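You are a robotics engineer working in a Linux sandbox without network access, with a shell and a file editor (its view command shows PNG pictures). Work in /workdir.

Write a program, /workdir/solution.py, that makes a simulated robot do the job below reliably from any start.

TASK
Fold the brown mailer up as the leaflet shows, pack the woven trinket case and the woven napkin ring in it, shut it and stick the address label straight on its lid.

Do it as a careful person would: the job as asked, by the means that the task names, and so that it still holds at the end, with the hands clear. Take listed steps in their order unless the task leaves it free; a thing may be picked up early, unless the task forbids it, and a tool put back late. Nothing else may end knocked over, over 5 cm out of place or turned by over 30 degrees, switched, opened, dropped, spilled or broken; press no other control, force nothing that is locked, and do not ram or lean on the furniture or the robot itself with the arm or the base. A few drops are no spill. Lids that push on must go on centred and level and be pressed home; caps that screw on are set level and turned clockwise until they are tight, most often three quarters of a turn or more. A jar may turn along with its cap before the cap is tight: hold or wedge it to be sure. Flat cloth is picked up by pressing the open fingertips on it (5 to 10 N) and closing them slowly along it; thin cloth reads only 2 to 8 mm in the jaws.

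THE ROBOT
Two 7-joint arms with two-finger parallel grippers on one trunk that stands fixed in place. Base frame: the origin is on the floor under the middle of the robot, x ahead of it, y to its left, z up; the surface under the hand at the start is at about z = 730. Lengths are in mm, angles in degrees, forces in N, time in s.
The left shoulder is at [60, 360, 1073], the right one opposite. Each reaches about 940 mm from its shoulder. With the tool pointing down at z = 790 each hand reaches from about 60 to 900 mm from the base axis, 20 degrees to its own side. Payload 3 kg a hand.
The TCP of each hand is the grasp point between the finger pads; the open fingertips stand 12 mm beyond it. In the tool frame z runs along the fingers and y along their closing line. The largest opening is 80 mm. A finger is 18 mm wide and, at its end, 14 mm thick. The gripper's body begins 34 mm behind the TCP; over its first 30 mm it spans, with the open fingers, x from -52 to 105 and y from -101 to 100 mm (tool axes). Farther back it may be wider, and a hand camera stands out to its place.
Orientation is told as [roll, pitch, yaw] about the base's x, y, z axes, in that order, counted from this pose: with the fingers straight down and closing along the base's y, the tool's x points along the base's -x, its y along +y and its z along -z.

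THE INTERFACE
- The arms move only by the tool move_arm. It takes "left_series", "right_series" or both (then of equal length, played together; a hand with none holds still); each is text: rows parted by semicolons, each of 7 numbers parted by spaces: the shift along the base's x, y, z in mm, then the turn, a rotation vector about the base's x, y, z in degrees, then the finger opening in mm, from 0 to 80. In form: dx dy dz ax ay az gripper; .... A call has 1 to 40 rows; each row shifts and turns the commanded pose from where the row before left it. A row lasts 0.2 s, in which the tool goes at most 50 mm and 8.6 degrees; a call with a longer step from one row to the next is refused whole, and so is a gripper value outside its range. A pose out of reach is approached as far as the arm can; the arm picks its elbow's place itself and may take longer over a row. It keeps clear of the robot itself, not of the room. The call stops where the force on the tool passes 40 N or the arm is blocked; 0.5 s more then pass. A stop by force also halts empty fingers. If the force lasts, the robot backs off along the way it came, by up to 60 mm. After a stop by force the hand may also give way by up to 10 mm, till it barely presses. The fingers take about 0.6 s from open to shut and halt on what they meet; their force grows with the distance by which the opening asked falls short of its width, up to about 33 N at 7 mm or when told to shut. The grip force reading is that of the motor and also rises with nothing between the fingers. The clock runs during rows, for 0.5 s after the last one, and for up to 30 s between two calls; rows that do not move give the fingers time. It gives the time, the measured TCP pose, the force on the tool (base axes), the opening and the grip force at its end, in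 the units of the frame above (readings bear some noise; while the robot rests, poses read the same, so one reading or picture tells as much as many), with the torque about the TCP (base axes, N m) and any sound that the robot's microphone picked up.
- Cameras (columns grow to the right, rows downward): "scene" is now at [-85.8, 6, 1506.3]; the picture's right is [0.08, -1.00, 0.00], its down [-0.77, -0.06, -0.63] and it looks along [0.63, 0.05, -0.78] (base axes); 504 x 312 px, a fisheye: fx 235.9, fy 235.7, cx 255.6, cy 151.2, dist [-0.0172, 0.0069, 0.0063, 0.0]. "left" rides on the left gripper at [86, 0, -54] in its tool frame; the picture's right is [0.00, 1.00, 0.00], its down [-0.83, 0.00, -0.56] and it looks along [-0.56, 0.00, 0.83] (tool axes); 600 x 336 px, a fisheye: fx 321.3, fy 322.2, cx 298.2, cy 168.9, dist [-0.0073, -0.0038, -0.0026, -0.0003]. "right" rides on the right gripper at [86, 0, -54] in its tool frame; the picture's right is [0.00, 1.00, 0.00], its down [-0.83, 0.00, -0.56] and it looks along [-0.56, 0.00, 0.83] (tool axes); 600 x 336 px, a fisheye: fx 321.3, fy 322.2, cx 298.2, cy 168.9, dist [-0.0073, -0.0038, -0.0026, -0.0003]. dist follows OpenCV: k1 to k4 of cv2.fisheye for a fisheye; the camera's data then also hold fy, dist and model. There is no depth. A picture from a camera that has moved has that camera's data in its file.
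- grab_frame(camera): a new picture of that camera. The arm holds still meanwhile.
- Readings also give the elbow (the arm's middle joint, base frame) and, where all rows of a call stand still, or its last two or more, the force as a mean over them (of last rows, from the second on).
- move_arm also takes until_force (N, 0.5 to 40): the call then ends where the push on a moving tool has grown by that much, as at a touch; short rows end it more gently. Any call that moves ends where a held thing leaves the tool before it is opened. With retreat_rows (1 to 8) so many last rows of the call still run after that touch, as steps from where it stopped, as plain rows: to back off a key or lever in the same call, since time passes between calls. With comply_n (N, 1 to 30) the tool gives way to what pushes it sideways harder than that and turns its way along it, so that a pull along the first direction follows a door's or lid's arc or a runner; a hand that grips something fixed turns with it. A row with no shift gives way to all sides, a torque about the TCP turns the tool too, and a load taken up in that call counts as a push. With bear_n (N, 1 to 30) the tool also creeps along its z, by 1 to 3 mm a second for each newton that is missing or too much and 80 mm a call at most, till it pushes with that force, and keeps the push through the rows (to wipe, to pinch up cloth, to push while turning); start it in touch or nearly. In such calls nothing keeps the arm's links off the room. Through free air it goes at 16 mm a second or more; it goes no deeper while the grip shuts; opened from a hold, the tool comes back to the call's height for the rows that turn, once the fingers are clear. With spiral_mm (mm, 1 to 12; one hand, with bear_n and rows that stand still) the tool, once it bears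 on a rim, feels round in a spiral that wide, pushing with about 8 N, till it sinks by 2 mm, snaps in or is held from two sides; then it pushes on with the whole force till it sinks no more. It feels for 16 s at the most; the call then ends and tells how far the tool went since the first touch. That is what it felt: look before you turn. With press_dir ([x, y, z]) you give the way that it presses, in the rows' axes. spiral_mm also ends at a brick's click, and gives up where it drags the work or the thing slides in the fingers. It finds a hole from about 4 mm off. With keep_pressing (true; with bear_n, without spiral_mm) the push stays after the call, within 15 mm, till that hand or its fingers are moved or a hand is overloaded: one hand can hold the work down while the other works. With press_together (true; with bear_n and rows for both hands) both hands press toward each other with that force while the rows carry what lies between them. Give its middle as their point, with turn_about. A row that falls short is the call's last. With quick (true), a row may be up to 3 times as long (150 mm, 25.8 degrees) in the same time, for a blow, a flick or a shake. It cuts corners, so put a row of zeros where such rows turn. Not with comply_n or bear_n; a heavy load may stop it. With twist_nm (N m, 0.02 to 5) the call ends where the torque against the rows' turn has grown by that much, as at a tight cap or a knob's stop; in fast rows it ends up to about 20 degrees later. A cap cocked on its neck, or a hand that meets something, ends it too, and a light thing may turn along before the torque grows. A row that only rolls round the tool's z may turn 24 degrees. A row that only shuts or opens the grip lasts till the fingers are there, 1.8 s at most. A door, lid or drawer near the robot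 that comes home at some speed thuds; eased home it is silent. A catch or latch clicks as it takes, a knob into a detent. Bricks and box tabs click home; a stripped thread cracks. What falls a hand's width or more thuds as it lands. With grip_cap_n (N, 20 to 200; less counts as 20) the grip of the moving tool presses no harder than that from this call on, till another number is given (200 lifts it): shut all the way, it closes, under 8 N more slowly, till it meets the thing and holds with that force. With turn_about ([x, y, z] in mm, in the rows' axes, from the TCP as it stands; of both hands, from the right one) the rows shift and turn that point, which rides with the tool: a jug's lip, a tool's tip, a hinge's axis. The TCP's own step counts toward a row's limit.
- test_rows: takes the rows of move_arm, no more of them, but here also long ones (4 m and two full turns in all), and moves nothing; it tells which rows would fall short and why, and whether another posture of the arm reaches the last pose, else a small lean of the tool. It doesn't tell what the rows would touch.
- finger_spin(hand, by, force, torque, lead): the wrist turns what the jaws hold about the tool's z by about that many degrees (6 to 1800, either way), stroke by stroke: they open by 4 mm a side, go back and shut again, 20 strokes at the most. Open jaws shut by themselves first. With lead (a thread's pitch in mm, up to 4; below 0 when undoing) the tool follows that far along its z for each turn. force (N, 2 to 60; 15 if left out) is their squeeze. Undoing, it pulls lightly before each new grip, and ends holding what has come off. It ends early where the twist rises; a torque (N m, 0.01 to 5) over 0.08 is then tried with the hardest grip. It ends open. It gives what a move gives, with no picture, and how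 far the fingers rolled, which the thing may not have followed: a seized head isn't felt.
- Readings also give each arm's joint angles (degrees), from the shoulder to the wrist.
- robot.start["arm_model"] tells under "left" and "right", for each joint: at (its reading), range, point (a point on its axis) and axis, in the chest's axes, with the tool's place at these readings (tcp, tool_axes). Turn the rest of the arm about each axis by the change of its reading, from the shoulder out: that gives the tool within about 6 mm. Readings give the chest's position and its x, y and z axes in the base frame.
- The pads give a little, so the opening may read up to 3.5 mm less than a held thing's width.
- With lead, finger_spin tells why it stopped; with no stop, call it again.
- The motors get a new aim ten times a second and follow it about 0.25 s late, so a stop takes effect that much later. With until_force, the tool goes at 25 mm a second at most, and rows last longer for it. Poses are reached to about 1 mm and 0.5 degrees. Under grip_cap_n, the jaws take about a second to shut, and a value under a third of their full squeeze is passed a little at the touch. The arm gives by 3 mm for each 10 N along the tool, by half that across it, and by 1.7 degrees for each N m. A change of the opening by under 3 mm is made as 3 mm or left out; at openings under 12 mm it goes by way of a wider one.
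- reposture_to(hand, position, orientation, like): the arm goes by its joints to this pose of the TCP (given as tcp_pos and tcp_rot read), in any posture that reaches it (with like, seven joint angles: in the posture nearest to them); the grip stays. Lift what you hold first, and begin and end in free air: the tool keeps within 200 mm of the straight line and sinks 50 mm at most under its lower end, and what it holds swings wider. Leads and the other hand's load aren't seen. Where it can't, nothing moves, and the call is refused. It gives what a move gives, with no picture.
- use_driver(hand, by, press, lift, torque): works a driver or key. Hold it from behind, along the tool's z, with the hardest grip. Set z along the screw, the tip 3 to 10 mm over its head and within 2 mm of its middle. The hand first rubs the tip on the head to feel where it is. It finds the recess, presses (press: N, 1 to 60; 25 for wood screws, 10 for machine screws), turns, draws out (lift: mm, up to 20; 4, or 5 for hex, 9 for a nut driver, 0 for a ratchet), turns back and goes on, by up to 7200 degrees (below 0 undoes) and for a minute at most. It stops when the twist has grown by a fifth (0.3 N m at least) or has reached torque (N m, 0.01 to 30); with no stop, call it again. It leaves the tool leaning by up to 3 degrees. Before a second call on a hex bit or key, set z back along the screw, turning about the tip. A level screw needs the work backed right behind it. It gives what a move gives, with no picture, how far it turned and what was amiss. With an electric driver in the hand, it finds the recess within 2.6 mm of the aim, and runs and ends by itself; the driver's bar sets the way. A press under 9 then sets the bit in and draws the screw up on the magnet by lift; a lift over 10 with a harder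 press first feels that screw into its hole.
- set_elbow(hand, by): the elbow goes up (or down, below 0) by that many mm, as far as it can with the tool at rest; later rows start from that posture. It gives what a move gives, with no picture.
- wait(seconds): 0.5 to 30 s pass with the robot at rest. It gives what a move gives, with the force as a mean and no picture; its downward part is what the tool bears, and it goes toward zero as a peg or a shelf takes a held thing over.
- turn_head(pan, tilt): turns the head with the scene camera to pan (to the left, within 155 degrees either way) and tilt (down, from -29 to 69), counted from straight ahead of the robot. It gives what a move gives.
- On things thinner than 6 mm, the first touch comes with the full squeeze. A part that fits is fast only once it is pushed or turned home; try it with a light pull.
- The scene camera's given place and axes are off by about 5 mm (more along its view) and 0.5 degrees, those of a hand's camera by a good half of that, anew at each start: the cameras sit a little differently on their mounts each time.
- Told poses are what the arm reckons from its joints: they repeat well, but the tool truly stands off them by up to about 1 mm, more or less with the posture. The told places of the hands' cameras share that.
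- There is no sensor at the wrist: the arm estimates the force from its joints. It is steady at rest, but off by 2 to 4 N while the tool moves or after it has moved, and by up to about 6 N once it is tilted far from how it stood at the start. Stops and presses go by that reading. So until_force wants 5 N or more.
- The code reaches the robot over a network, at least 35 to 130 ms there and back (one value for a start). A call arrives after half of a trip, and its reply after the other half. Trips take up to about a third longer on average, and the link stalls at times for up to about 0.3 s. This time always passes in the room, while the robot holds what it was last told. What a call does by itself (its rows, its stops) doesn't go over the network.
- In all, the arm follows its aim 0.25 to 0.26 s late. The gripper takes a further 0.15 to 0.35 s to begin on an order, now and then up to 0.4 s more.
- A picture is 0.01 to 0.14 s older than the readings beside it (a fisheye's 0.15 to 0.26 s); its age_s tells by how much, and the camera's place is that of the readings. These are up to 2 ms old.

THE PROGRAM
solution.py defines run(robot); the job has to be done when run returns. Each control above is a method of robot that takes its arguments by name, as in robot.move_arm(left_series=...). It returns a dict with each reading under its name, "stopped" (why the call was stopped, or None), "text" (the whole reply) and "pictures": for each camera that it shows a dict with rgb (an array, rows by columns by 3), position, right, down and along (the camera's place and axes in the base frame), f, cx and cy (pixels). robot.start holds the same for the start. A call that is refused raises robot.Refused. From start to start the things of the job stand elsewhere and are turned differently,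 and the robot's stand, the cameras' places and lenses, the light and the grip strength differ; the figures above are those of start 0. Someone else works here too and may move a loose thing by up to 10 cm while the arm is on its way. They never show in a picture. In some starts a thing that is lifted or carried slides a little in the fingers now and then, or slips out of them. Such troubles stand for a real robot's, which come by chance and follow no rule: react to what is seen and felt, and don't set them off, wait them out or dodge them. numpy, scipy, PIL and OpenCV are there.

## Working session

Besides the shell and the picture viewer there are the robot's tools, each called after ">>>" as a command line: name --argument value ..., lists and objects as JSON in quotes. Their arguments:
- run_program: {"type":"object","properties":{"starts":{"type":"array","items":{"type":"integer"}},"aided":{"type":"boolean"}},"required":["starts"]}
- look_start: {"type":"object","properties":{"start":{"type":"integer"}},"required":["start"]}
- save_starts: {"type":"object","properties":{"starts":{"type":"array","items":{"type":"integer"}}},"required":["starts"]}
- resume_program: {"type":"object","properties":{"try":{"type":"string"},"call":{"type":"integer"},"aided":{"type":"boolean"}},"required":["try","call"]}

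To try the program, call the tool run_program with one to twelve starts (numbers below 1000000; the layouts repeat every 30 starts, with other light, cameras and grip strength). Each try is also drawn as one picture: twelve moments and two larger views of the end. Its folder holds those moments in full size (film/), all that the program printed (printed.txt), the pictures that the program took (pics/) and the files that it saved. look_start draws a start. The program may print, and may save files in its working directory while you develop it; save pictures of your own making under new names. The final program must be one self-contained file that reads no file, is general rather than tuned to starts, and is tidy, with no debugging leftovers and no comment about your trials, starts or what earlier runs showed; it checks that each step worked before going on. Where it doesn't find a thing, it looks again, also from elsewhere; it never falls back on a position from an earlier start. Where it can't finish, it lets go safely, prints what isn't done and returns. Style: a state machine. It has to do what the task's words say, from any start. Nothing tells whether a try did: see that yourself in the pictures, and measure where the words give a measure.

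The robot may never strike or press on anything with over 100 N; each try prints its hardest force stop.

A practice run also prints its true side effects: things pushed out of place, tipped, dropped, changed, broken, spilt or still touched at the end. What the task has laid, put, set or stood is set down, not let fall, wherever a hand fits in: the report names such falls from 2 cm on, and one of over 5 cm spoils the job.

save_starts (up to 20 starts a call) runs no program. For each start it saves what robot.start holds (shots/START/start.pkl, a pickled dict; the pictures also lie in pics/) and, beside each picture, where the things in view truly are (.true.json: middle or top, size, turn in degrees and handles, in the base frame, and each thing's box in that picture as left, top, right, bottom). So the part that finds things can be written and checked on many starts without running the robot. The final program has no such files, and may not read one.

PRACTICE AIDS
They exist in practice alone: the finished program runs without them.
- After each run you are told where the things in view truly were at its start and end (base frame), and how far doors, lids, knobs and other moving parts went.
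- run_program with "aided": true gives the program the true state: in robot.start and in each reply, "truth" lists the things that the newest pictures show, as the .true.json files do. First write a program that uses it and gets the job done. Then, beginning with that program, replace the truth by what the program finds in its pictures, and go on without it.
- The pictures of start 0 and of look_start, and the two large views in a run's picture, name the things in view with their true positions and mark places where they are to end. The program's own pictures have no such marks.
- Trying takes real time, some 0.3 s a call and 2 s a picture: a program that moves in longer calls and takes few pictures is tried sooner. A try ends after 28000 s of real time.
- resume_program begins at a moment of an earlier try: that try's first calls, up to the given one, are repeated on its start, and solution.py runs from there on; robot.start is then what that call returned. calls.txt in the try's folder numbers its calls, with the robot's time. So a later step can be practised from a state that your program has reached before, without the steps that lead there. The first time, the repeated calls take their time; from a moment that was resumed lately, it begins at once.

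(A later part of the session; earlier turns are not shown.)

```bash
cd /workdir; ls runs | tail -8; head -40 runs/081_start0/log.txt | cut -c1-260
```

```text
075_start23
075_start29
076_start2
077_start2
078_start2
079_start0
080_start0
081_start0
286 pic right label[689,-242,805,-92,0] mailer[456,0,731,-89,0] back=90 front=90 LbackEar=89 LfrontEar=89 Linner=91 Lwing=92 Louter=90 Ltop=88 RbackEar=89 RfrontEar=89 Rinner=89 Rwing=95 Router=90 Rtop=90 tuck=104 feeder[732,-243,767,-92,0] leaflet[871,95,863,
   fit 286 TRAY ['right'] q0.89 [458.4   1.1 -89.8] moved [-0.3  6.3 -0.6] err [-1.1  2.5 -0.8]
287 t528 probe l[-11,37,135] g22.7 F[0,1,3] | mailer[451,1,732,-90,0] tuck=137 ring[445,-44,744,25,0] !! stopped in row 3 (left hand): the held thing left the tool; the commanded pose is now the measured one  J[[12,36,24,99,5,76,-57]]
288 t529 probe l[-10,38,136] g31.3 F[0,1,3] | tuck=125  J[[12,36,24,100,5,75,-57]]
   fit 290 TRAY ['right'] q0.88 [453.7   3.  -89.9] moved [-1.9 -4.8 -0.1] err [-2.   2.7  0.1]
291 t532 probe l[-10,26,132] g31.3 F[1,4,1] | lid=7  J[[13,28,24,112,3,62,-56]]
   fit 293 TRAY ['right'] q0.84 [453.3   1.4 -89.9] moved [ 1.6 -0.4  0. ] err [-0.4  2.3  0.1]
294 t535 probe l[-10,15,127] g31.3 F[-1,2,4] | lid=14  J[[15,23,24,120,0,50,-52]]
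   fit 296 TRAY ['right'] q0.85 [453.1   1.3 -90.1] moved [ 1.7 -0.6 -0.2] err [-0.3  2.1 -0.1]
297 t538 probe l[-10,4,120] g31.7 F[-1,3,5] | lid=24 case[443,29,744,-166,0]  J[[18,19,22,129,-6,37,-46]]
   fit 299 TRAY ['right'] q0.79 [452.8   1.3 -90.1] moved [ 1.7 -0.9 -0.2] err [-0.3  1.8 -0.1]
300 t541 probe l[-9,-7,109] g31.7 F[0,1,5] | lid=36 tuck=128  J[[25,17,16,136,-20,24,-32]]
   fit 302 TRAY ['right'] q0.83 [452.7   1.4 -90.1] moved [ 1.6 -1.  -0.2] err [-0.4  1.7 -0.1]
303 t546 probe l[-10,-16,96] g32.0 F[-3,-1,7] | lid=48  J[[40,17,0,139,-49,15,-3]]
304 t551 probe l[11,-35,105] g72.0 F[-5,1,18] | mailer[423,-5,731,66,0] lid=21 tuck=71 ring[448,36,744,-179,0] case[416,-35,744,-11,0]  J[[81,21,-34,133,24,33,118]]
305 t553 probe l[8,-43,101] g70.9 F[-1,2,11] | mailer[422,-5,742,66,12] lid=38 ring[430,43,752,-178,12] case[388,-22,750,-10,12] !! stopped in row 7 (left hand): the force on the tool passed its limit at 40 N (the readings are from after the stop); the command
fold_lid: stopped in row 7 (left hand): the force on the tool passed its limit at 40 N (the readings are from after the stop); the commanded pose is now the measured one
306 t555 withdraw l[8,-42,104] g79.6 F[0,1,1] | mailer[422,-5,737,66,6] lid=29 ring[432,43,748,-179,6] case[389,-23,747,-10,6]  J[[88,23,-41,132,32,39,110]]
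307 t558 withdraw l[9,-44,222] g79.6 F[-2,2,-2] | mailer[475,-14,731,40,0] lid=19 tuck=58 ring[502,28,743,154,0] case[438,-17,744,-36,0]  J[[124,14,-79,131,21,51,118]]
308 t559 withdraw r[263,21,190] g65.2 F[0,-2,3] |   J[[5,-7,5,151,26,37,-102]]
309 t560 withdraw r[262,21,228] g65.2 F[1,-2,0] |   J[[5,-12,5,150,24,43,-98]]
   fit 311 TRAY ['right'] q0.04 [452.9   2.5 -90. ] moved [ 0.4 -0.8 -0.1] err [  -6.3   26.9 -130. ]
312 t563 probe l[7,-46,219] g31.3 F[-1,3,0] |   J[[136,20,-89,136,25,43,117]]
   fit 314 TRAY ['right'] q0.04 [454.    2.7 -89.9] moved [0.3 0.3 0. ] err [  -5.4   26.3 -129.9]
315 t566 probe l[7,-57,217] g31.3 F[-1,2,0] |   J[[144,33,-93,141,38,39,111]]
   fit 317 TRAY ['right'] q0.05 [451.8   2.4 -90. ] moved [ 0.6 -1.8 -0.1] err [  -7.2   27.4 -130. ]
318 t570 probe l[7,-68,213] g31.3 F[-1,2,0] |   J[[149,47,-91,144,53,36,106]]
   fit 320 TRAY ['right'] q0.05 [452.5   3.7 -90.1] moved [-0.8 -1.2 -0.2] err [  -5.8   28.1 -130.1]
321 t573 probe l[7,-80,206] g31.3 F[-1,1,0] |   J[[153,56,-87,148,61,29,107]]
   fit 323 TRAY ['right'] q0.04 [455.2   3.1 -89.7] moved [-0.1  1.5  0.2] err [  -4.2   25.8 -129.7]
324 t576 probe l[7,-90,198] g31.3 F[0,2,-1] |   J[[156,63,-81,151,64,20,113]]
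   fit 326 TRAY ['right'] q0.05 [452.6   4.  -90.1] moved [-1.  -1.1 -0.2] err [  -5.6   28.2 -130.1]
327 t580 probe l[7,-100,185] g31.3 F[-2,2,-1] |   J[[160,77,-73,151,72,17,119]]
328 t581 probe l[7,-99,185] g70.6 F[-1,1,0] |  !! left hand out of reach, approached as far as the arm can: row 1 (row 1: joint 1, 7 at its end (1 is at the shoulder); short by 2.0 mm and 5.0 degrees)  J[[164,91,-74,150,79,31,119]]
fold_lid: out of reach, approached as far as the arm can: row 1 (row 1: joint 1, 7 at its end (1 is at the shoulder); short by 2.0 mm and 5.0
329 t582 withdraw l[7,-99,185] g79.9 F[-1,1,0] |   J[[164,91,-74,150,79,31,119]]
330 t584 withdraw l[7,-97,233] g79.9 F[-2,1,-1] |   J[[164,84,-82,151,69,29,119]]
331 t585 withdraw r[262,21,228] g79.9 F[0,0,2] |   J[[5,-12,5,150,24,43,-98]]
332 t586 withdraw r[262,21,228] g79.9 F[0,0,2] |   J[[5,-12,5,150,24,43,-98]]
   fit 334 TRAY ['right'] q0.04 [452.1   4.  -90. ] moved [-1.1 -1.6 -0.1] err [  -5.9   28.5 -130. ]
```

```bash
cd /workdir/fin; wc -l p*.py; cat p6.py
```

```text
  177 p1.py
  269 p2.py
  301 p3.py
  312 p4.py
  202 p5.py
  601 p6.py
   31 probe1.py
   30 probe2.py
 1923 total

# ---------------------------------------------------------------- the job

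SKIM = 1.2                  # fingertips this high over the table meet the edge of the card
CARRIER = -1                # the left hand carries the things
GRIP_W = 10.0               # the fingertips' height over the foot of a thing in them
PACK_V = -8.0
IN_MAILER = vec(85, 50)
SHUT_FIT = 0.7              # a lid that gapes leaves fewer of the box's edges in place
ONE_WALL, TWO_WALLS, WING_AND_LID = (1.5, 4.5), (7.5, 11.5), (4.2, 8.0)     # jaw readings
EAR_SPOTS = grid((120, 126, 132), (-56, 62), (30, 38, 46))
BESIDE_PARCEL = np.vstack([grid(np.arange(-70, 71, 10), (-66, -78), [50]),
                           grid((-112, 112), np.arange(-40, 41, 10), [50])])


def check(holds, complaint):
    if not holds:
        raise Trouble(complaint)


def within(value, limits):
    return limits[0] <= value <= limits[1]


def around(place, reach):
    return [np.arange(-reach, reach + 0.5) + middle for middle in place]


class Job:
    """The state machine. Each state is a method that checks its work and names the next."""

    STEPS = {"finding the things": ("survey", "calibrate"),
             "folding the mailer up": ("find_blank", "make_room", "bring_to_brink", "raise_walls",
                                       "right_ears", "left_ears", "left_wall", "right_wall"),
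             "packing": ("pack",),
             "shutting the lid": ("fold_lid", "shut_lid", "retake_lid"),
             "sticking the label on": ("take_label", "stick_label")}
    AFTER_TROUBLE = {"make_room": "find_blank", "bring_to_brink": "find_blank",
                     "raise_walls": "find_blank", "shut_lid": "retake_lid"}
    TRIES = 4
    VISITS = 14

    def __init__(self, robot):
        self.arms = Arms(robot)
        self.mounts = {}
        self.table = self.mailer = self.brink = self.work = None
        self.holder = None      # the side of the hand that holds the front wall
        self.carried = None
        self.swing = 0

    def run(self, state="survey"):
        visits, failures = Counter(), Counter()
        while state and visits[state] < self.VISITS:
            visits[state] += 1
            try:
                state = getattr(self, state)()
            except Trouble as trouble:
                print(f"{state}: {trouble}")
                failures[state] += 1
                if failures[state] >= self.TRIES:
                    break
                self.withdraw(*(side for side in HAND if side != self.holder))
                state = self.AFTER_TROUBLE.get(state, state)
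        self.withdraw(*HAND)
        with contextlib.suppress(Trouble):
            self.arms.rest(*HAND)
        undone = list(itertools.dropwhile(lambda step: state not in self.STEPS[step], self.STEPS))
        print("Not done: " + ", ".join(undone) if undone else "The mailer is packed and labelled.")

    def withdraw(self, *sides):
        """Set down what is carried, ease the jaws open and rise."""
        arms = self.arms
        for side in sides:
            with contextlib.suppress(Trouble):
                if self.carried and side == CARRIER:
                    self.carried = None
                    arms.feel_down(side, GRIP_W - 5)
                if arms.gap(side) > 1:
                    arms.go(side, Pose(gap=min(80, arms.gap(side) + 15)))
                arms.shift(side, 0, 0, max(0, HIGH - arms.aimed(side).at[2]), step=20)
                arms.resync(side)

    # ------------------------------------------------------------ looking

    def look(self, *cameras):
        self.arms.call("wait", seconds=0.5)
        return [Shot(camera, self.arms.call("grab_frame", camera=camera)["pictures"][camera],
                     self.mounts.get(camera)) for camera in cameras]

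    def views(self):
        """Pictures of the whole table, from one place after another."""
        self.arms.rest(*HAND)
        for pan, tilt in ((0, 52), (25, 52), (-25, 52), (0, 35)):
            self.arms.call("turn_head", pan=pan, tilt=tilt)
            yield from self.look("scene")
        yield from self.look(LEFT, RIGHT)

    def seek(self, name, finder, *shots):
        """What a finder makes of the shots at hand or, failing that, of new views."""
        for shot in itertools.chain(shots, self.views()):
            found = finder(shot)
            if found is not None:
                return found
        raise Trouble(f"the {name} is nowhere to be seen")

    def whole_table(self, cell):
        return (np.arange(self.table.edge - 10, self.table.edge + 520, cell),
                np.arange(-640, 640, cell))

    def seek_mailer(self, shape, *shots):
        def finder(shot):
            guesses = [Frame(self.table.edge + 220, y, yaw).moved(0, -50)
                       for y in (-80, 80) for yaw in range(0, 360, 24)]
            frame, quality = fit([shot], shape, search(shot, shape, guesses))
            return frame if quality > GOOD_FIT else None

        self.mailer = self.seek("mailer", finder, *shots)

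    def seek_thing(self, thing, *shots):
        self.table.things[thing] = self.seek(
            thing.name, lambda shot: find_thing(shot, thing, *self.whole_table(2.0)), *shots)

    def seek_label(self, *shots):
        self.table.label = self.seek(
            "label", lambda shot: fit_label(shot, *self.whole_table(4.0)), *shots)

    def sight_mailer(self, shape, shots):
        """Find the mailer anew in close shots. Tells whether it was there."""
        frame, quality = fit(shots, shape, self.mailer)
        if quality < GOOD_FIT:
            guesses = [self.mailer.moved(turn=turn) for turn in (0, -20, 20)]
            frame, quality = fit(shots, shape, search(shots[0], shape, guesses))
        if quality >= GOOD_FIT:
            self.mailer = frame
        return quality >= GOOD_FIT

    def locate(self, shape, goals):
        """Find the mailer from the given poses, again if it has moved far. Gives the shots."""
        for _ in range(3):
            self.arms.frame = expected = self.mailer
            self.arms.travel(goals)
            shots = self.look(*(HAND[side] for side in goals))
            if not self.sight_mailer(shape, shots):
                self.seek_mailer(shape)
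            elif self.mailer.near(expected, 30, 12):
                self.arms.frame = self.mailer
                return shots
        raise Trouble("the mailer can't be made out")

    def locate_held(self, side):
        """Find the held mailer by the flap on the free hand's side. Gives the shot."""
        self.arms.frame = self.mailer
        for dv in (0, -30):
            self.arms.go(side, sided(side, shifted(OVER_FLAP, 0, dv, 0)))
            shots = self.look(HAND[side])
            frame, quality = fit(shots, RAISED[side], self.mailer, slack=(5, 3, 2))
            if quality >= GOOD_FIT:
                self.arms.frame = self.mailer = frame
                return shots[0]
        raise Trouble("the side flap can't be made out")

    def survey(self):
        scene = next(self.views())
        edge = self.seek("table's edge", lambda shot: front_edge(
            shot, np.arange(195, 560, 2.0), np.arange(-380, 380, 4.0),
            colour_mask(shot.rgb, "brown")), scene)
        self.table = Table(edge, left_end(scene, edge))
        self.seek_mailer(BLANK, scene)
        self.table.leaflet = find_leaflet(scene, edge, self.mailer)
        for thing in THINGS:
            self.seek_thing(thing, scene)
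        self.seek_label(scene)
        return "calibrate"

    def calibrate(self):
        """Learn how the hands' cameras sit, from opposite views of the blank."""
        self.arms.frame = ROOM
        u, v, _ = ROOM.to_local(self.mailer.moved(0, 60).origin)
        shots = []
        for way in (1, -1):
            self.arms.travel({side: Pose(vec(u + 160 * side, max(v + 110 * way, 430), 246),
                                         upright(90 * way), 80) for side in HAND})
            shots += self.look(LEFT, RIGHT)
        fits = [fit(pair, BLANK, self.mailer, calibrate=True) for pair in (shots[::2], shots[1::2])]
        if min(quality for _, quality in fits) < GOOD_FIT:
            self.seek_mailer(BLANK)
            raise Trouble("the blank isn't where it was")
        self.mailer = fits[0][0]
        self.mounts = {shot.camera: shot.mount for shot in shots}
        self.refine_table(shots)
        self.work = self.table.work_place()
        self.brink = self.table.brink_place(self.mailer, self.work)
        return "make_room"

    def refine_table(self, shots):
        """The hands' cameras see the edge and the label more truly than the head does."""
        table = self.table
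        edges = [front_edge(shot, np.arange(-34, 35, 2.0) + table.edge, np.arange(-380, 380, 4.0),
                            shot.silhouette(BLANK, self.mailer)) for shot in shots]
        edges = [edge for edge in edges if edge is not None]
        if edges:
            table.edge = float(np.median(edges))
        label, quality = max((fit([shot], LABEL, table.label, channel=brightness)
                              for shot in shots), key=lambda found: found[1])
        if quality >= GOOD_LABEL:
            table.label = label

    # ------------------------------------------------------------ carrying

    def pick(self, thing, obstacles=()):
        """Find a thing from close by, grip it and lift it. Leaves the arms in its frame."""
        arms, table = self.arms, self.table
        for _ in range(3):
            expected = table.things[thing]
            camera = table.grip_camera(thing, obstacles)
            arms.frame = Frame(*expected, SQUARE)
            arms.travel({CARRIER: grip_pose(thing, (0, 0, 100), camera, thing.opening)})
            place = find_thing(*self.look(HAND[CARRIER]), thing, *around(expected, 130))
            if place is None:
                self.seek_thing(thing)
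                continue
            table.things[thing] = place
            if np.linalg.norm(place - expected) < 20:
                break
        else:
            raise Trouble(f"the {thing.name} can't be made out")
        arms.frame = Frame(*place, SQUARE)
        arms.go(CARRIER, *(grip_pose(thing, (0, 0, w), camera) for w in (70, 32)))
        check(arms.feel_down(CARRIER, GRIP_W) is None, f"the fingers met the {thing.name}")
        arms.go(CARRIER, Pose(gap=0))
        check(within(arms.gap(CARRIER), thing.held), f"the jaws missed the {thing.name}")
        self.carried = thing
        self.carry(grip_pose(thing, (0, 0, GRIP_W + 30), camera), step=15)

    def carry(self, *poses, step=30):
        thing = self.carried
        self.arms.go(CARRIER, *poses, step=step)
        if not within(self.arms.gap(CARRIER), thing.held):
            self.carried = None
            self.table.things[thing] = self.arms.measured(CARRIER).at[:2]
            raise Trouble(f"the {thing.name} slipped out")

    def set_down(self, floor):
        """Lower what is carried till it stands at the given height, and let it go."""
        arms, thing = self.arms, self.carried
        height = arms.feel_down(CARRIER, floor + GRIP_W - 6)
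        if height is None or height > floor + GRIP_W + 10:
            arms.shift(CARRIER, 0, 0, 60, step=15)
            raise Trouble(f"the {thing.name} found no footing")
        self.carried = None
        self.table.things[thing] = arms.frame.to_base(arms.point(CARRIER, thing_part(thing)))[:2]
        arms.go(CARRIER, Pose(gap=max(13, arms.gap(CARRIER) + 7)))
        arms.let_up(CARRIER, 0, 0, 24)
        arms.shift(CARRIER, 0, 0, 60)

    def find_blank(self):
        """See anew where the blank and the things about it are."""
        scene = next(self.views())
        self.seek_mailer(BLANK, scene)
        for thing in THINGS:
            self.seek_thing(thing, scene)
        return "make_room"

    def make_room(self):
        """Move the things that lie where the blank or the hands will pass."""
        table = self.table
        busy = table.busy(self.mailer, self.brink, self.work)
        for thing in table.in_the_way(busy):
            parking = Frame(*table.parking_place(thing, busy), SQUARE)
            self.pick(thing)
            self.arms.frame = parking
            self.carry(grip_pose(thing, (0, 0, GRIP_W + 30)))
            self.carry(grip_pose(thing, (0, 0, GRIP_W + 14)))
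            self.set_down(0)
        return "bring_to_brink"

    # ------------------------------------------------------------ folding

    def bring_to_brink(self):
        """Slide the blank, caged between the fingers, till it stands out over the edge."""
        arms = self.arms
        frames, holds = self.table.stroke(self.mailer, self.brink)
        print("   holds", holds, len(frames))  # DEV

        def cage(*stations):
            return {side: Leg([nook_pose(frame, *holds[side], slack, height)
                               for frame, slack, height in stations]) for side in HAND}

        arms.frame, expected = ROOM, self.mailer
        arms.travel({side: leg.poses[0] for side, leg in cage((expected, 12, 150)).items()}, 162)
        if not self.sight_mailer(BLANK, self.look(LEFT, RIGHT)):
            return "find_blank"
        if not self.mailer.near(expected, 15, 6):
            return "make_room"
        arms.move(cage(*[(self.mailer, 12, w) for w in (100, 50, 20, 9)]))
        closing = [(self.mailer, *station) for station in (
            (12, 4), (11, 2.2), (10, SKIM), (8, SKIM), (4, SKIM), (1.5, SKIM))]
        stations = closing + [(frame, 1.5, SKIM) for frame in frames]
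        self.mailer = stations[arms.skim(cage(*stations))][0]
        arms.move(cage((self.mailer, 5, 4), (self.mailer, 10, 30), (self.mailer, 10, 150)))
        if not self.sight_mailer(BLANK, self.look(LEFT, RIGHT)):
            return "find_blank"
        return "raise_walls" if self.table.at_brink(self.mailer, self.brink) else "make_room"

    def raise_walls(self):
        """Pin the back wall, lift the front edge till the floor stands, and crease both."""
        arms = self.arms
        arms.frame = expected = self.mailer
        roll = np.interp(self.mailer.x, (306, 318), (12, 18))
        over_edge = pose((LIFT_U, -70, 90), lift_pose(0, LIFT_REACH, roll).axes, 80)
        arms.travel({-1: sided(-1, over_edge), 1: pin_pose(90)}, 162, twist=20)
        check(self.sight_mailer(BLANK, self.look(LEFT, RIGHT)), "the blank can't be made out")
        if not self.mailer.near(expected, 6, 3):
            return "make_room"
        arms.frame = self.mailer
        arms.move({-1: Leg([sided(-1, lift_pose(0, 169, roll))], 25), 1: Leg([pin_pose(8)], 25)})
        check(arms.go(1, pin_pose(-5), until_force=6), "the back wall wasn't felt")
        arms.bear(1, 18, 1.2, keep_pressing=True)
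        touched = arms.go(-1, sided(-1, lift_pose(0, 153, roll)), step=3, until_force=5)
        ahead = arms.point(-1, (0, 0, 0))[1] - lift_pose(0, LIFT_REACH, roll).at[1]
        check(touched and abs(ahead) < 4.5, "the front edge wasn't felt")
        arms.frame = self.mailer = self.mailer.moved(0, ahead / 2)
        arms.play(-1, stand_floor_up(roll))
        check(within(arms.gap(-1), ONE_WALL), "the front wall isn't in the jaws")
        self.holder = -1
        arms.let_up(1, 0, 15, 20)
        arms.go(1, shifted(pin_pose(150), 60, 40, 0), ASIDE)
        standing, nearer = arms.aimed(-1), self.mailer.x - max(FAR, self.table.edge - 25)
        if nearer > 0 and not arms.reaches(-1, crease_walls(143)):
            arms.frame = self.mailer = self.mailer.moved(0, -nearer)
            arms.go(-1, standing, step=15)
        bend = next((bend for bend in (143, 137, 131) if arms.reaches(-1, crease_walls(bend))), 125)
        print("   bend", bend)  # DEV
        arms.play(-1, crease_walls(bend))
        held = sided(-1, hold_pose(LIFT_U, 42.5))
        arms.go(-1, held, step=3)
        arms.frame = self.mailer = self.work
        arms.go(-1, held, step=15)
        arms.untwist(-1, 20, stride=10)
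        arms.go(-1, sided(-1, hold_pose(LIFT_U, 39)))
        check(within(arms.gap(-1), ONE_WALL), "the front wall slipped out")
        return "right_ears"

    def hold_front_wall(self, side, depth=39, gap=40, tip=4):
        """Let a hand take the front wall and bear lightly on it; the other lets go."""
        arms = self.arms
        if self.holder != side:
            arms.go(side, sided(side, hold_pose(150, 160, gap)))
            arms.untwist(side, 20)
            arms.make_way(side, take_front_wall(depth, gap, tip))
            arms.play(side, take_front_wall(depth, gap, tip))
            check(within(arms.gap(side), ONE_WALL), "the front wall isn't in the jaws")
            arms.shift(side, 0, 0, -2.5)
            self.let_go()
            self.holder = side

    def let_go(self):
        if self.holder:
            self.arms.go(self.holder, Pose(gap=40))
            self.arms.shift(self.holder, 12 * self.holder, 0, 70)
            self.holder = None

    def fold_ears(self, side):
        """The holder bears hard meanwhile, or the mailer would turn in its jaws."""
        arms = self.arms
        self.hold_front_wall(-side)
        self.locate_held(side)
        *folding, leaving = fold_back_ear()
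        arms.limber(side, fold_back_ear() + fold_front_ear())
        arms.shift(-side, 0, 0, -3.5)
        try:
            arms.play(side, folding)
            stayed = within(arms.gap(-side), ONE_WALL)
            print("   holder", arms.gap(-side), arms.reading(-side, "wrist_force"), arms.reading(-side, "torque"))  # DEV
            arms.play(side, [leaving, *fold_front_ear()])
        finally:
            arms.shift(-side, 0, 0, 3.5)
        check(stayed, "the mailer gave way")
        standing_out = brown_share(self.locate_held(side), EAR_SPOTS * (side, 1, 1),
                                   RAISED[side], self.mailer)
        check(standing_out < 0.3, "an ear still stands out")

    def right_ears(self):
        self.fold_ears(1)
        return "left_ears"

    def left_ears(self):
        self.fold_ears(-1)
        self.arms.play(-1, straighten_back_wall())
        return "left_wall"

    def wedge_under_flap(self, side):
        """The holder tips the mailer so that the other hand gets its fingertips under the flap."""
        arms, held = self.arms, self.arms.aimed(-side)
        pivot = -side * SIDE_HINGE * U
        turns = [rot(V, -side * angle) for angle in np.linspace(0, 9, 7)]
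        tipped = [Pose(pivot + turn @ (held.at - pivot), turn @ held.axes) for turn in turns]
        arms.go(side, sided(side, wedge_pose(250, 90)))
        arms.move({-side: Leg(tipped[1:]), side: Leg([sided(side, wedge_pose(230, 12))], 15)})
        arms.go(side, sided(side, wedge_pose(203, 12)), step=8)
        arms.go(-side, *tipped[-2::-1])

    def lock_wall(self, side):
        """Clamp the double wall and press it down till its tabs click into the floor.

        Only a light squeeze both holds the tabs over their slots and lets them slide in.
        """
        arms = self.arms
        clicks = arms.clicks
        arms.play(side, [Leg([clamp_pose(19, 0, 86)] * 5)])
        for _ in range(3):
            outer = 95.7 - arms.gap(side) / 2
            arms.play(side, [Leg([clamp_pose(w, 0, outer) for w in np.linspace(19, 21.5, 6)])])
            if arms.gap(side) < TWO_WALLS[1]:
                break
        check(within(arms.gap(side), TWO_WALLS), "the inner wall isn't folded in")
        for gap in (7.5, 7, 8, 6.5, 7.5, 8.5):
            arms.play(side, [Leg([clamp_pose(20, 18)] * 3 + [clamp_pose(16, 18)])])
            arms.bear(side, 20, 1.2)
            arms.bear(side, 5, 1.2)
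            arms.move({side: dwell(1.4, gap)})
            for _ in range(4):
                if arms.clicks == clicks:
                    arms.bear(side, 29, 1.6)
            arms.bear(side, 29, 1.6)
            arms.bear(side, 28, 2.4, gap=13)
            arms.go(side, Pose(gap=18))
            arms.let_up(side, 0, 0, 12)
            if arms.clicks > clicks:
                break
        arms.go(side, Pose(gap=30))
        arms.shift(side, 0, 0, 70)
        return arms.clicks > clicks

    def fold_side_wall(self, side):
        arms = self.arms
        self.hold_front_wall(-side)
        self.locate_held(side)
        arms.limber(side, raise_flap() + roll_flap_over())
        self.wedge_under_flap(side)
        arms.play(side, raise_flap() + roll_flap_over())
        check(self.lock_wall(side), "the side wall's tabs didn't click")

    def left_wall(self):
        self.fold_side_wall(-1)
        return "right_wall"

    def right_wall(self):
        self.fold_side_wall(1)
        self.let_go()
        self.arms.rest(1)
        return "pack"

    # ------------------------------------------------------------ packing and shutting

    def pack(self):
        """Look into the mailer and put in the first thing that isn't there."""
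        arms = self.arms
        shot, = self.locate(TRAY, {CARRIER: OVER_TRAY})
        missing = [thing for thing in THINGS if not self.lies_in_mailer(thing, shot)]
        if not missing:
            return "fold_lid"
        thing = missing[0]
        self.pick(thing, [(self.mailer, MAILER_BLOCK)])
        arms.frame = self.mailer
        over_spot = grip_pose(thing, (thing.spot, -25, 80))
        self.carry(*approach_tray(thing, arms.aimed(CARRIER)), over_spot)
        expected = self.mailer
        check(self.sight_mailer(TRAY, self.look(HAND[CARRIER]))
              and self.mailer.near(expected, 110, 30), "the mailer isn't where it was")
        arms.frame = self.mailer
        self.carry(*(grip_pose(thing, (thing.spot, PACK_V, w)) for w in (80, 45)), step=15)
        self.set_down(CARD)
        return "pack"

    def lies_in_mailer(self, thing, shot):
        place = find_thing(shot, thing, *around(self.mailer.origin[:2], 110), base=CARD)
        return place is not None and (abs(self.mailer.to_local((*place, 0))[:2]) < IN_MAILER).all()

    def follow_tray(self):
        """The right hand watches from aside how the mailer slides."""
        frame, quality = fit(self.look(RIGHT), TRAY, self.mailer, slack=(5, 8, 2))
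        if quality >= GOOD_FIT and not frame.near(self.mailer, 2, 1.5):
            self.arms.frame = self.mailer = frame

    def fold_lid(self):
        """Fold the wings and the tuck flap in, and swing the lid half way down."""
        arms = self.arms
        arms.frame = self.mailer
        arms.travel({1: ASIDE}, twist=-5)
        self.hold_front_wall(-1, depth=46, gap=20, tip=0)
        arms.play(1, fold_wing())
        check(within(arms.gap(1), WING_AND_LID), "the right wing isn't in the jaws")
        arms.shift(1, 0, 0, -2)
        self.let_go()
        arms.shift(-1, -110, 0, 70)
        arms.play(-1, fold_wing())
        check(within(arms.gap(-1), WING_AND_LID), "the left wing isn't in the jaws")
        arms.play(-1, leave_wing() + fold_tuck())
        arms.play(1, leave_wing() + square_wing() + [Leg([ASIDE])])
        self.follow_tray()
        arms.play(-1, wedge_upright_lid())
        for first, last in ((4, 13), (13, 22), (22, 32), (32, 43), (43, 55)):
            self.follow_tray()
            arms.play(-1, swing_lid(first, last))
        return "shut_lid"

    def shut_lid(self):
        arms = self.arms
        self.follow_tray()
        arms.play(-1, tuck_lid_in())
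        arms.shift(-1, 0, 0, 12, step=3)
        arms.shift(-1, 0, 0, 70, step=10)
        arms.travel({-1: OVER_PARCEL})
        shots = self.look(LEFT)
        frame, quality = fit(shots, PARCEL, self.mailer)
        check(quality >= SHUT_FIT and brown_share(*shots, BESIDE_PARCEL, PARCEL, frame) < 0.15,
              "the lid doesn't lie shut")
        self.mailer = frame
        return "take_label"

    def retake_lid(self):
        self.arms.frame = self.mailer
        self.arms.travel({-1: sided(-1, ASIDE), 1: ASIDE})
        if not self.sight_mailer(TRAY, self.look(LEFT, RIGHT)):
            self.locate(PARCEL, {-1: OVER_PARCEL})
        self.arms.frame = self.mailer
        self.arms.play(-1, wedge_leaning_lid())
        return "shut_lid"

    # ------------------------------------------------------------ labelling

    def pose_for_label(self):
        """Put the right arm in a posture from which it can peel the label. Gives that motion."""
        arms, ways = self.arms, []
        for roll, swing, seed in itertools.product((48, 42, 36), (0, -20, 20), PEELING_POSTURES):
            legs = peel_label(roll, swing)
            angles, room = arms.joints_for(1, legs[0].poses[-1], seed)
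            ways.append((min(room, 12) + roll - abs(swing) / 10 - seed[2] / 15, swing, legs, angles))
        for _, self.swing, legs, angles in sorted(ways, key=lambda way: -way[0])[:8]:
            first = legs[0].poses[0]
            print("   way", _, self.swing, angles)  # DEV
            with contextlib.suppress(Trouble):
                arms.reposture(1, first, arms.joints_for(1, first, angles)[0])
                if arms.reaches(1, legs):
                    return legs
        raise Trouble("the label is out of reach")

    def take_label(self):
        arms, table = self.arms, self.table
        arms.frame = self.mailer
        arms.travel({-1: sided(-1, ASIDE)})
        for _ in range(3):
            arms.frame = expected = table.label
            arms.travel({1: OVER_LABEL})
            label = fit_label(*self.look(RIGHT), *around(expected.origin[:2], 170))
            if label is None:
                self.seek_label()
                continue
            table.label = label
            if label.near(expected, 25, 12):
                break
        else:
            raise Trouble("the label can't be made out")
        arms.frame = table.label
        arms.play(1, self.pose_for_label())
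        check(within(arms.gap(1), (0.15, 1.5)), "the label isn't in the jaws")
        return "stick_label"

    def stick_label(self):
        """Lay the label's far end on the lid, hold it there, let the near end go and dab it on."""
        arms = self.arms
        self.locate(PARCEL, {-1: OVER_PARCEL})
        waiting = shifted(presser_pose(110, 170), -145, 0, 0)
        arms.travel({-1: waiting}, 200)
        arms.shift(1, 0, 0, 30)
        over_lid = shifted(label_pose(40, self.swing), 0, 0, 90)
        arms.reposture(1, over_lid, arms.joints_for(1, over_lid, LAYING_POSTURE)[0])
        arms.play(1, lay_label(self.swing))
        arms.go(-1, presser_pose(90, 88), presser_pose(36, 68))
        arms.go(-1, presser_pose(36, 60), step=4)
        arms.bear(-1, 8, 1, keep_pressing=True)
        arms.play(1, release_label(self.swing))
        arms.let_up(-1, 0, 4, 16)
        arms.go(-1, presser_pose(60, 110), waiting)
        arms.shift(1, 170, 30, 80)
        for dabbing in dab_label():
            arms.go(-1, *dabbing[:2])
            arms.go(-1, *dabbing[2:], until_force=12)
        arms.shift(-1, 0, 0, 20, step=8)
        shots = self.locate(PARCEL, {-1: OVER_PARCEL})
        spot = self.mailer.moved(*LABEL_SPOT)
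        label, quality = fit(shots, STUCK_LABEL, spot, channel=brightness)
        if quality < GOOD_FIT or not label.near(spot, 20, 10):
            print("stick_label: the label isn't seen on its spot")
            return "take_label"
        return None


def run(robot):
    Job(robot).run()
```

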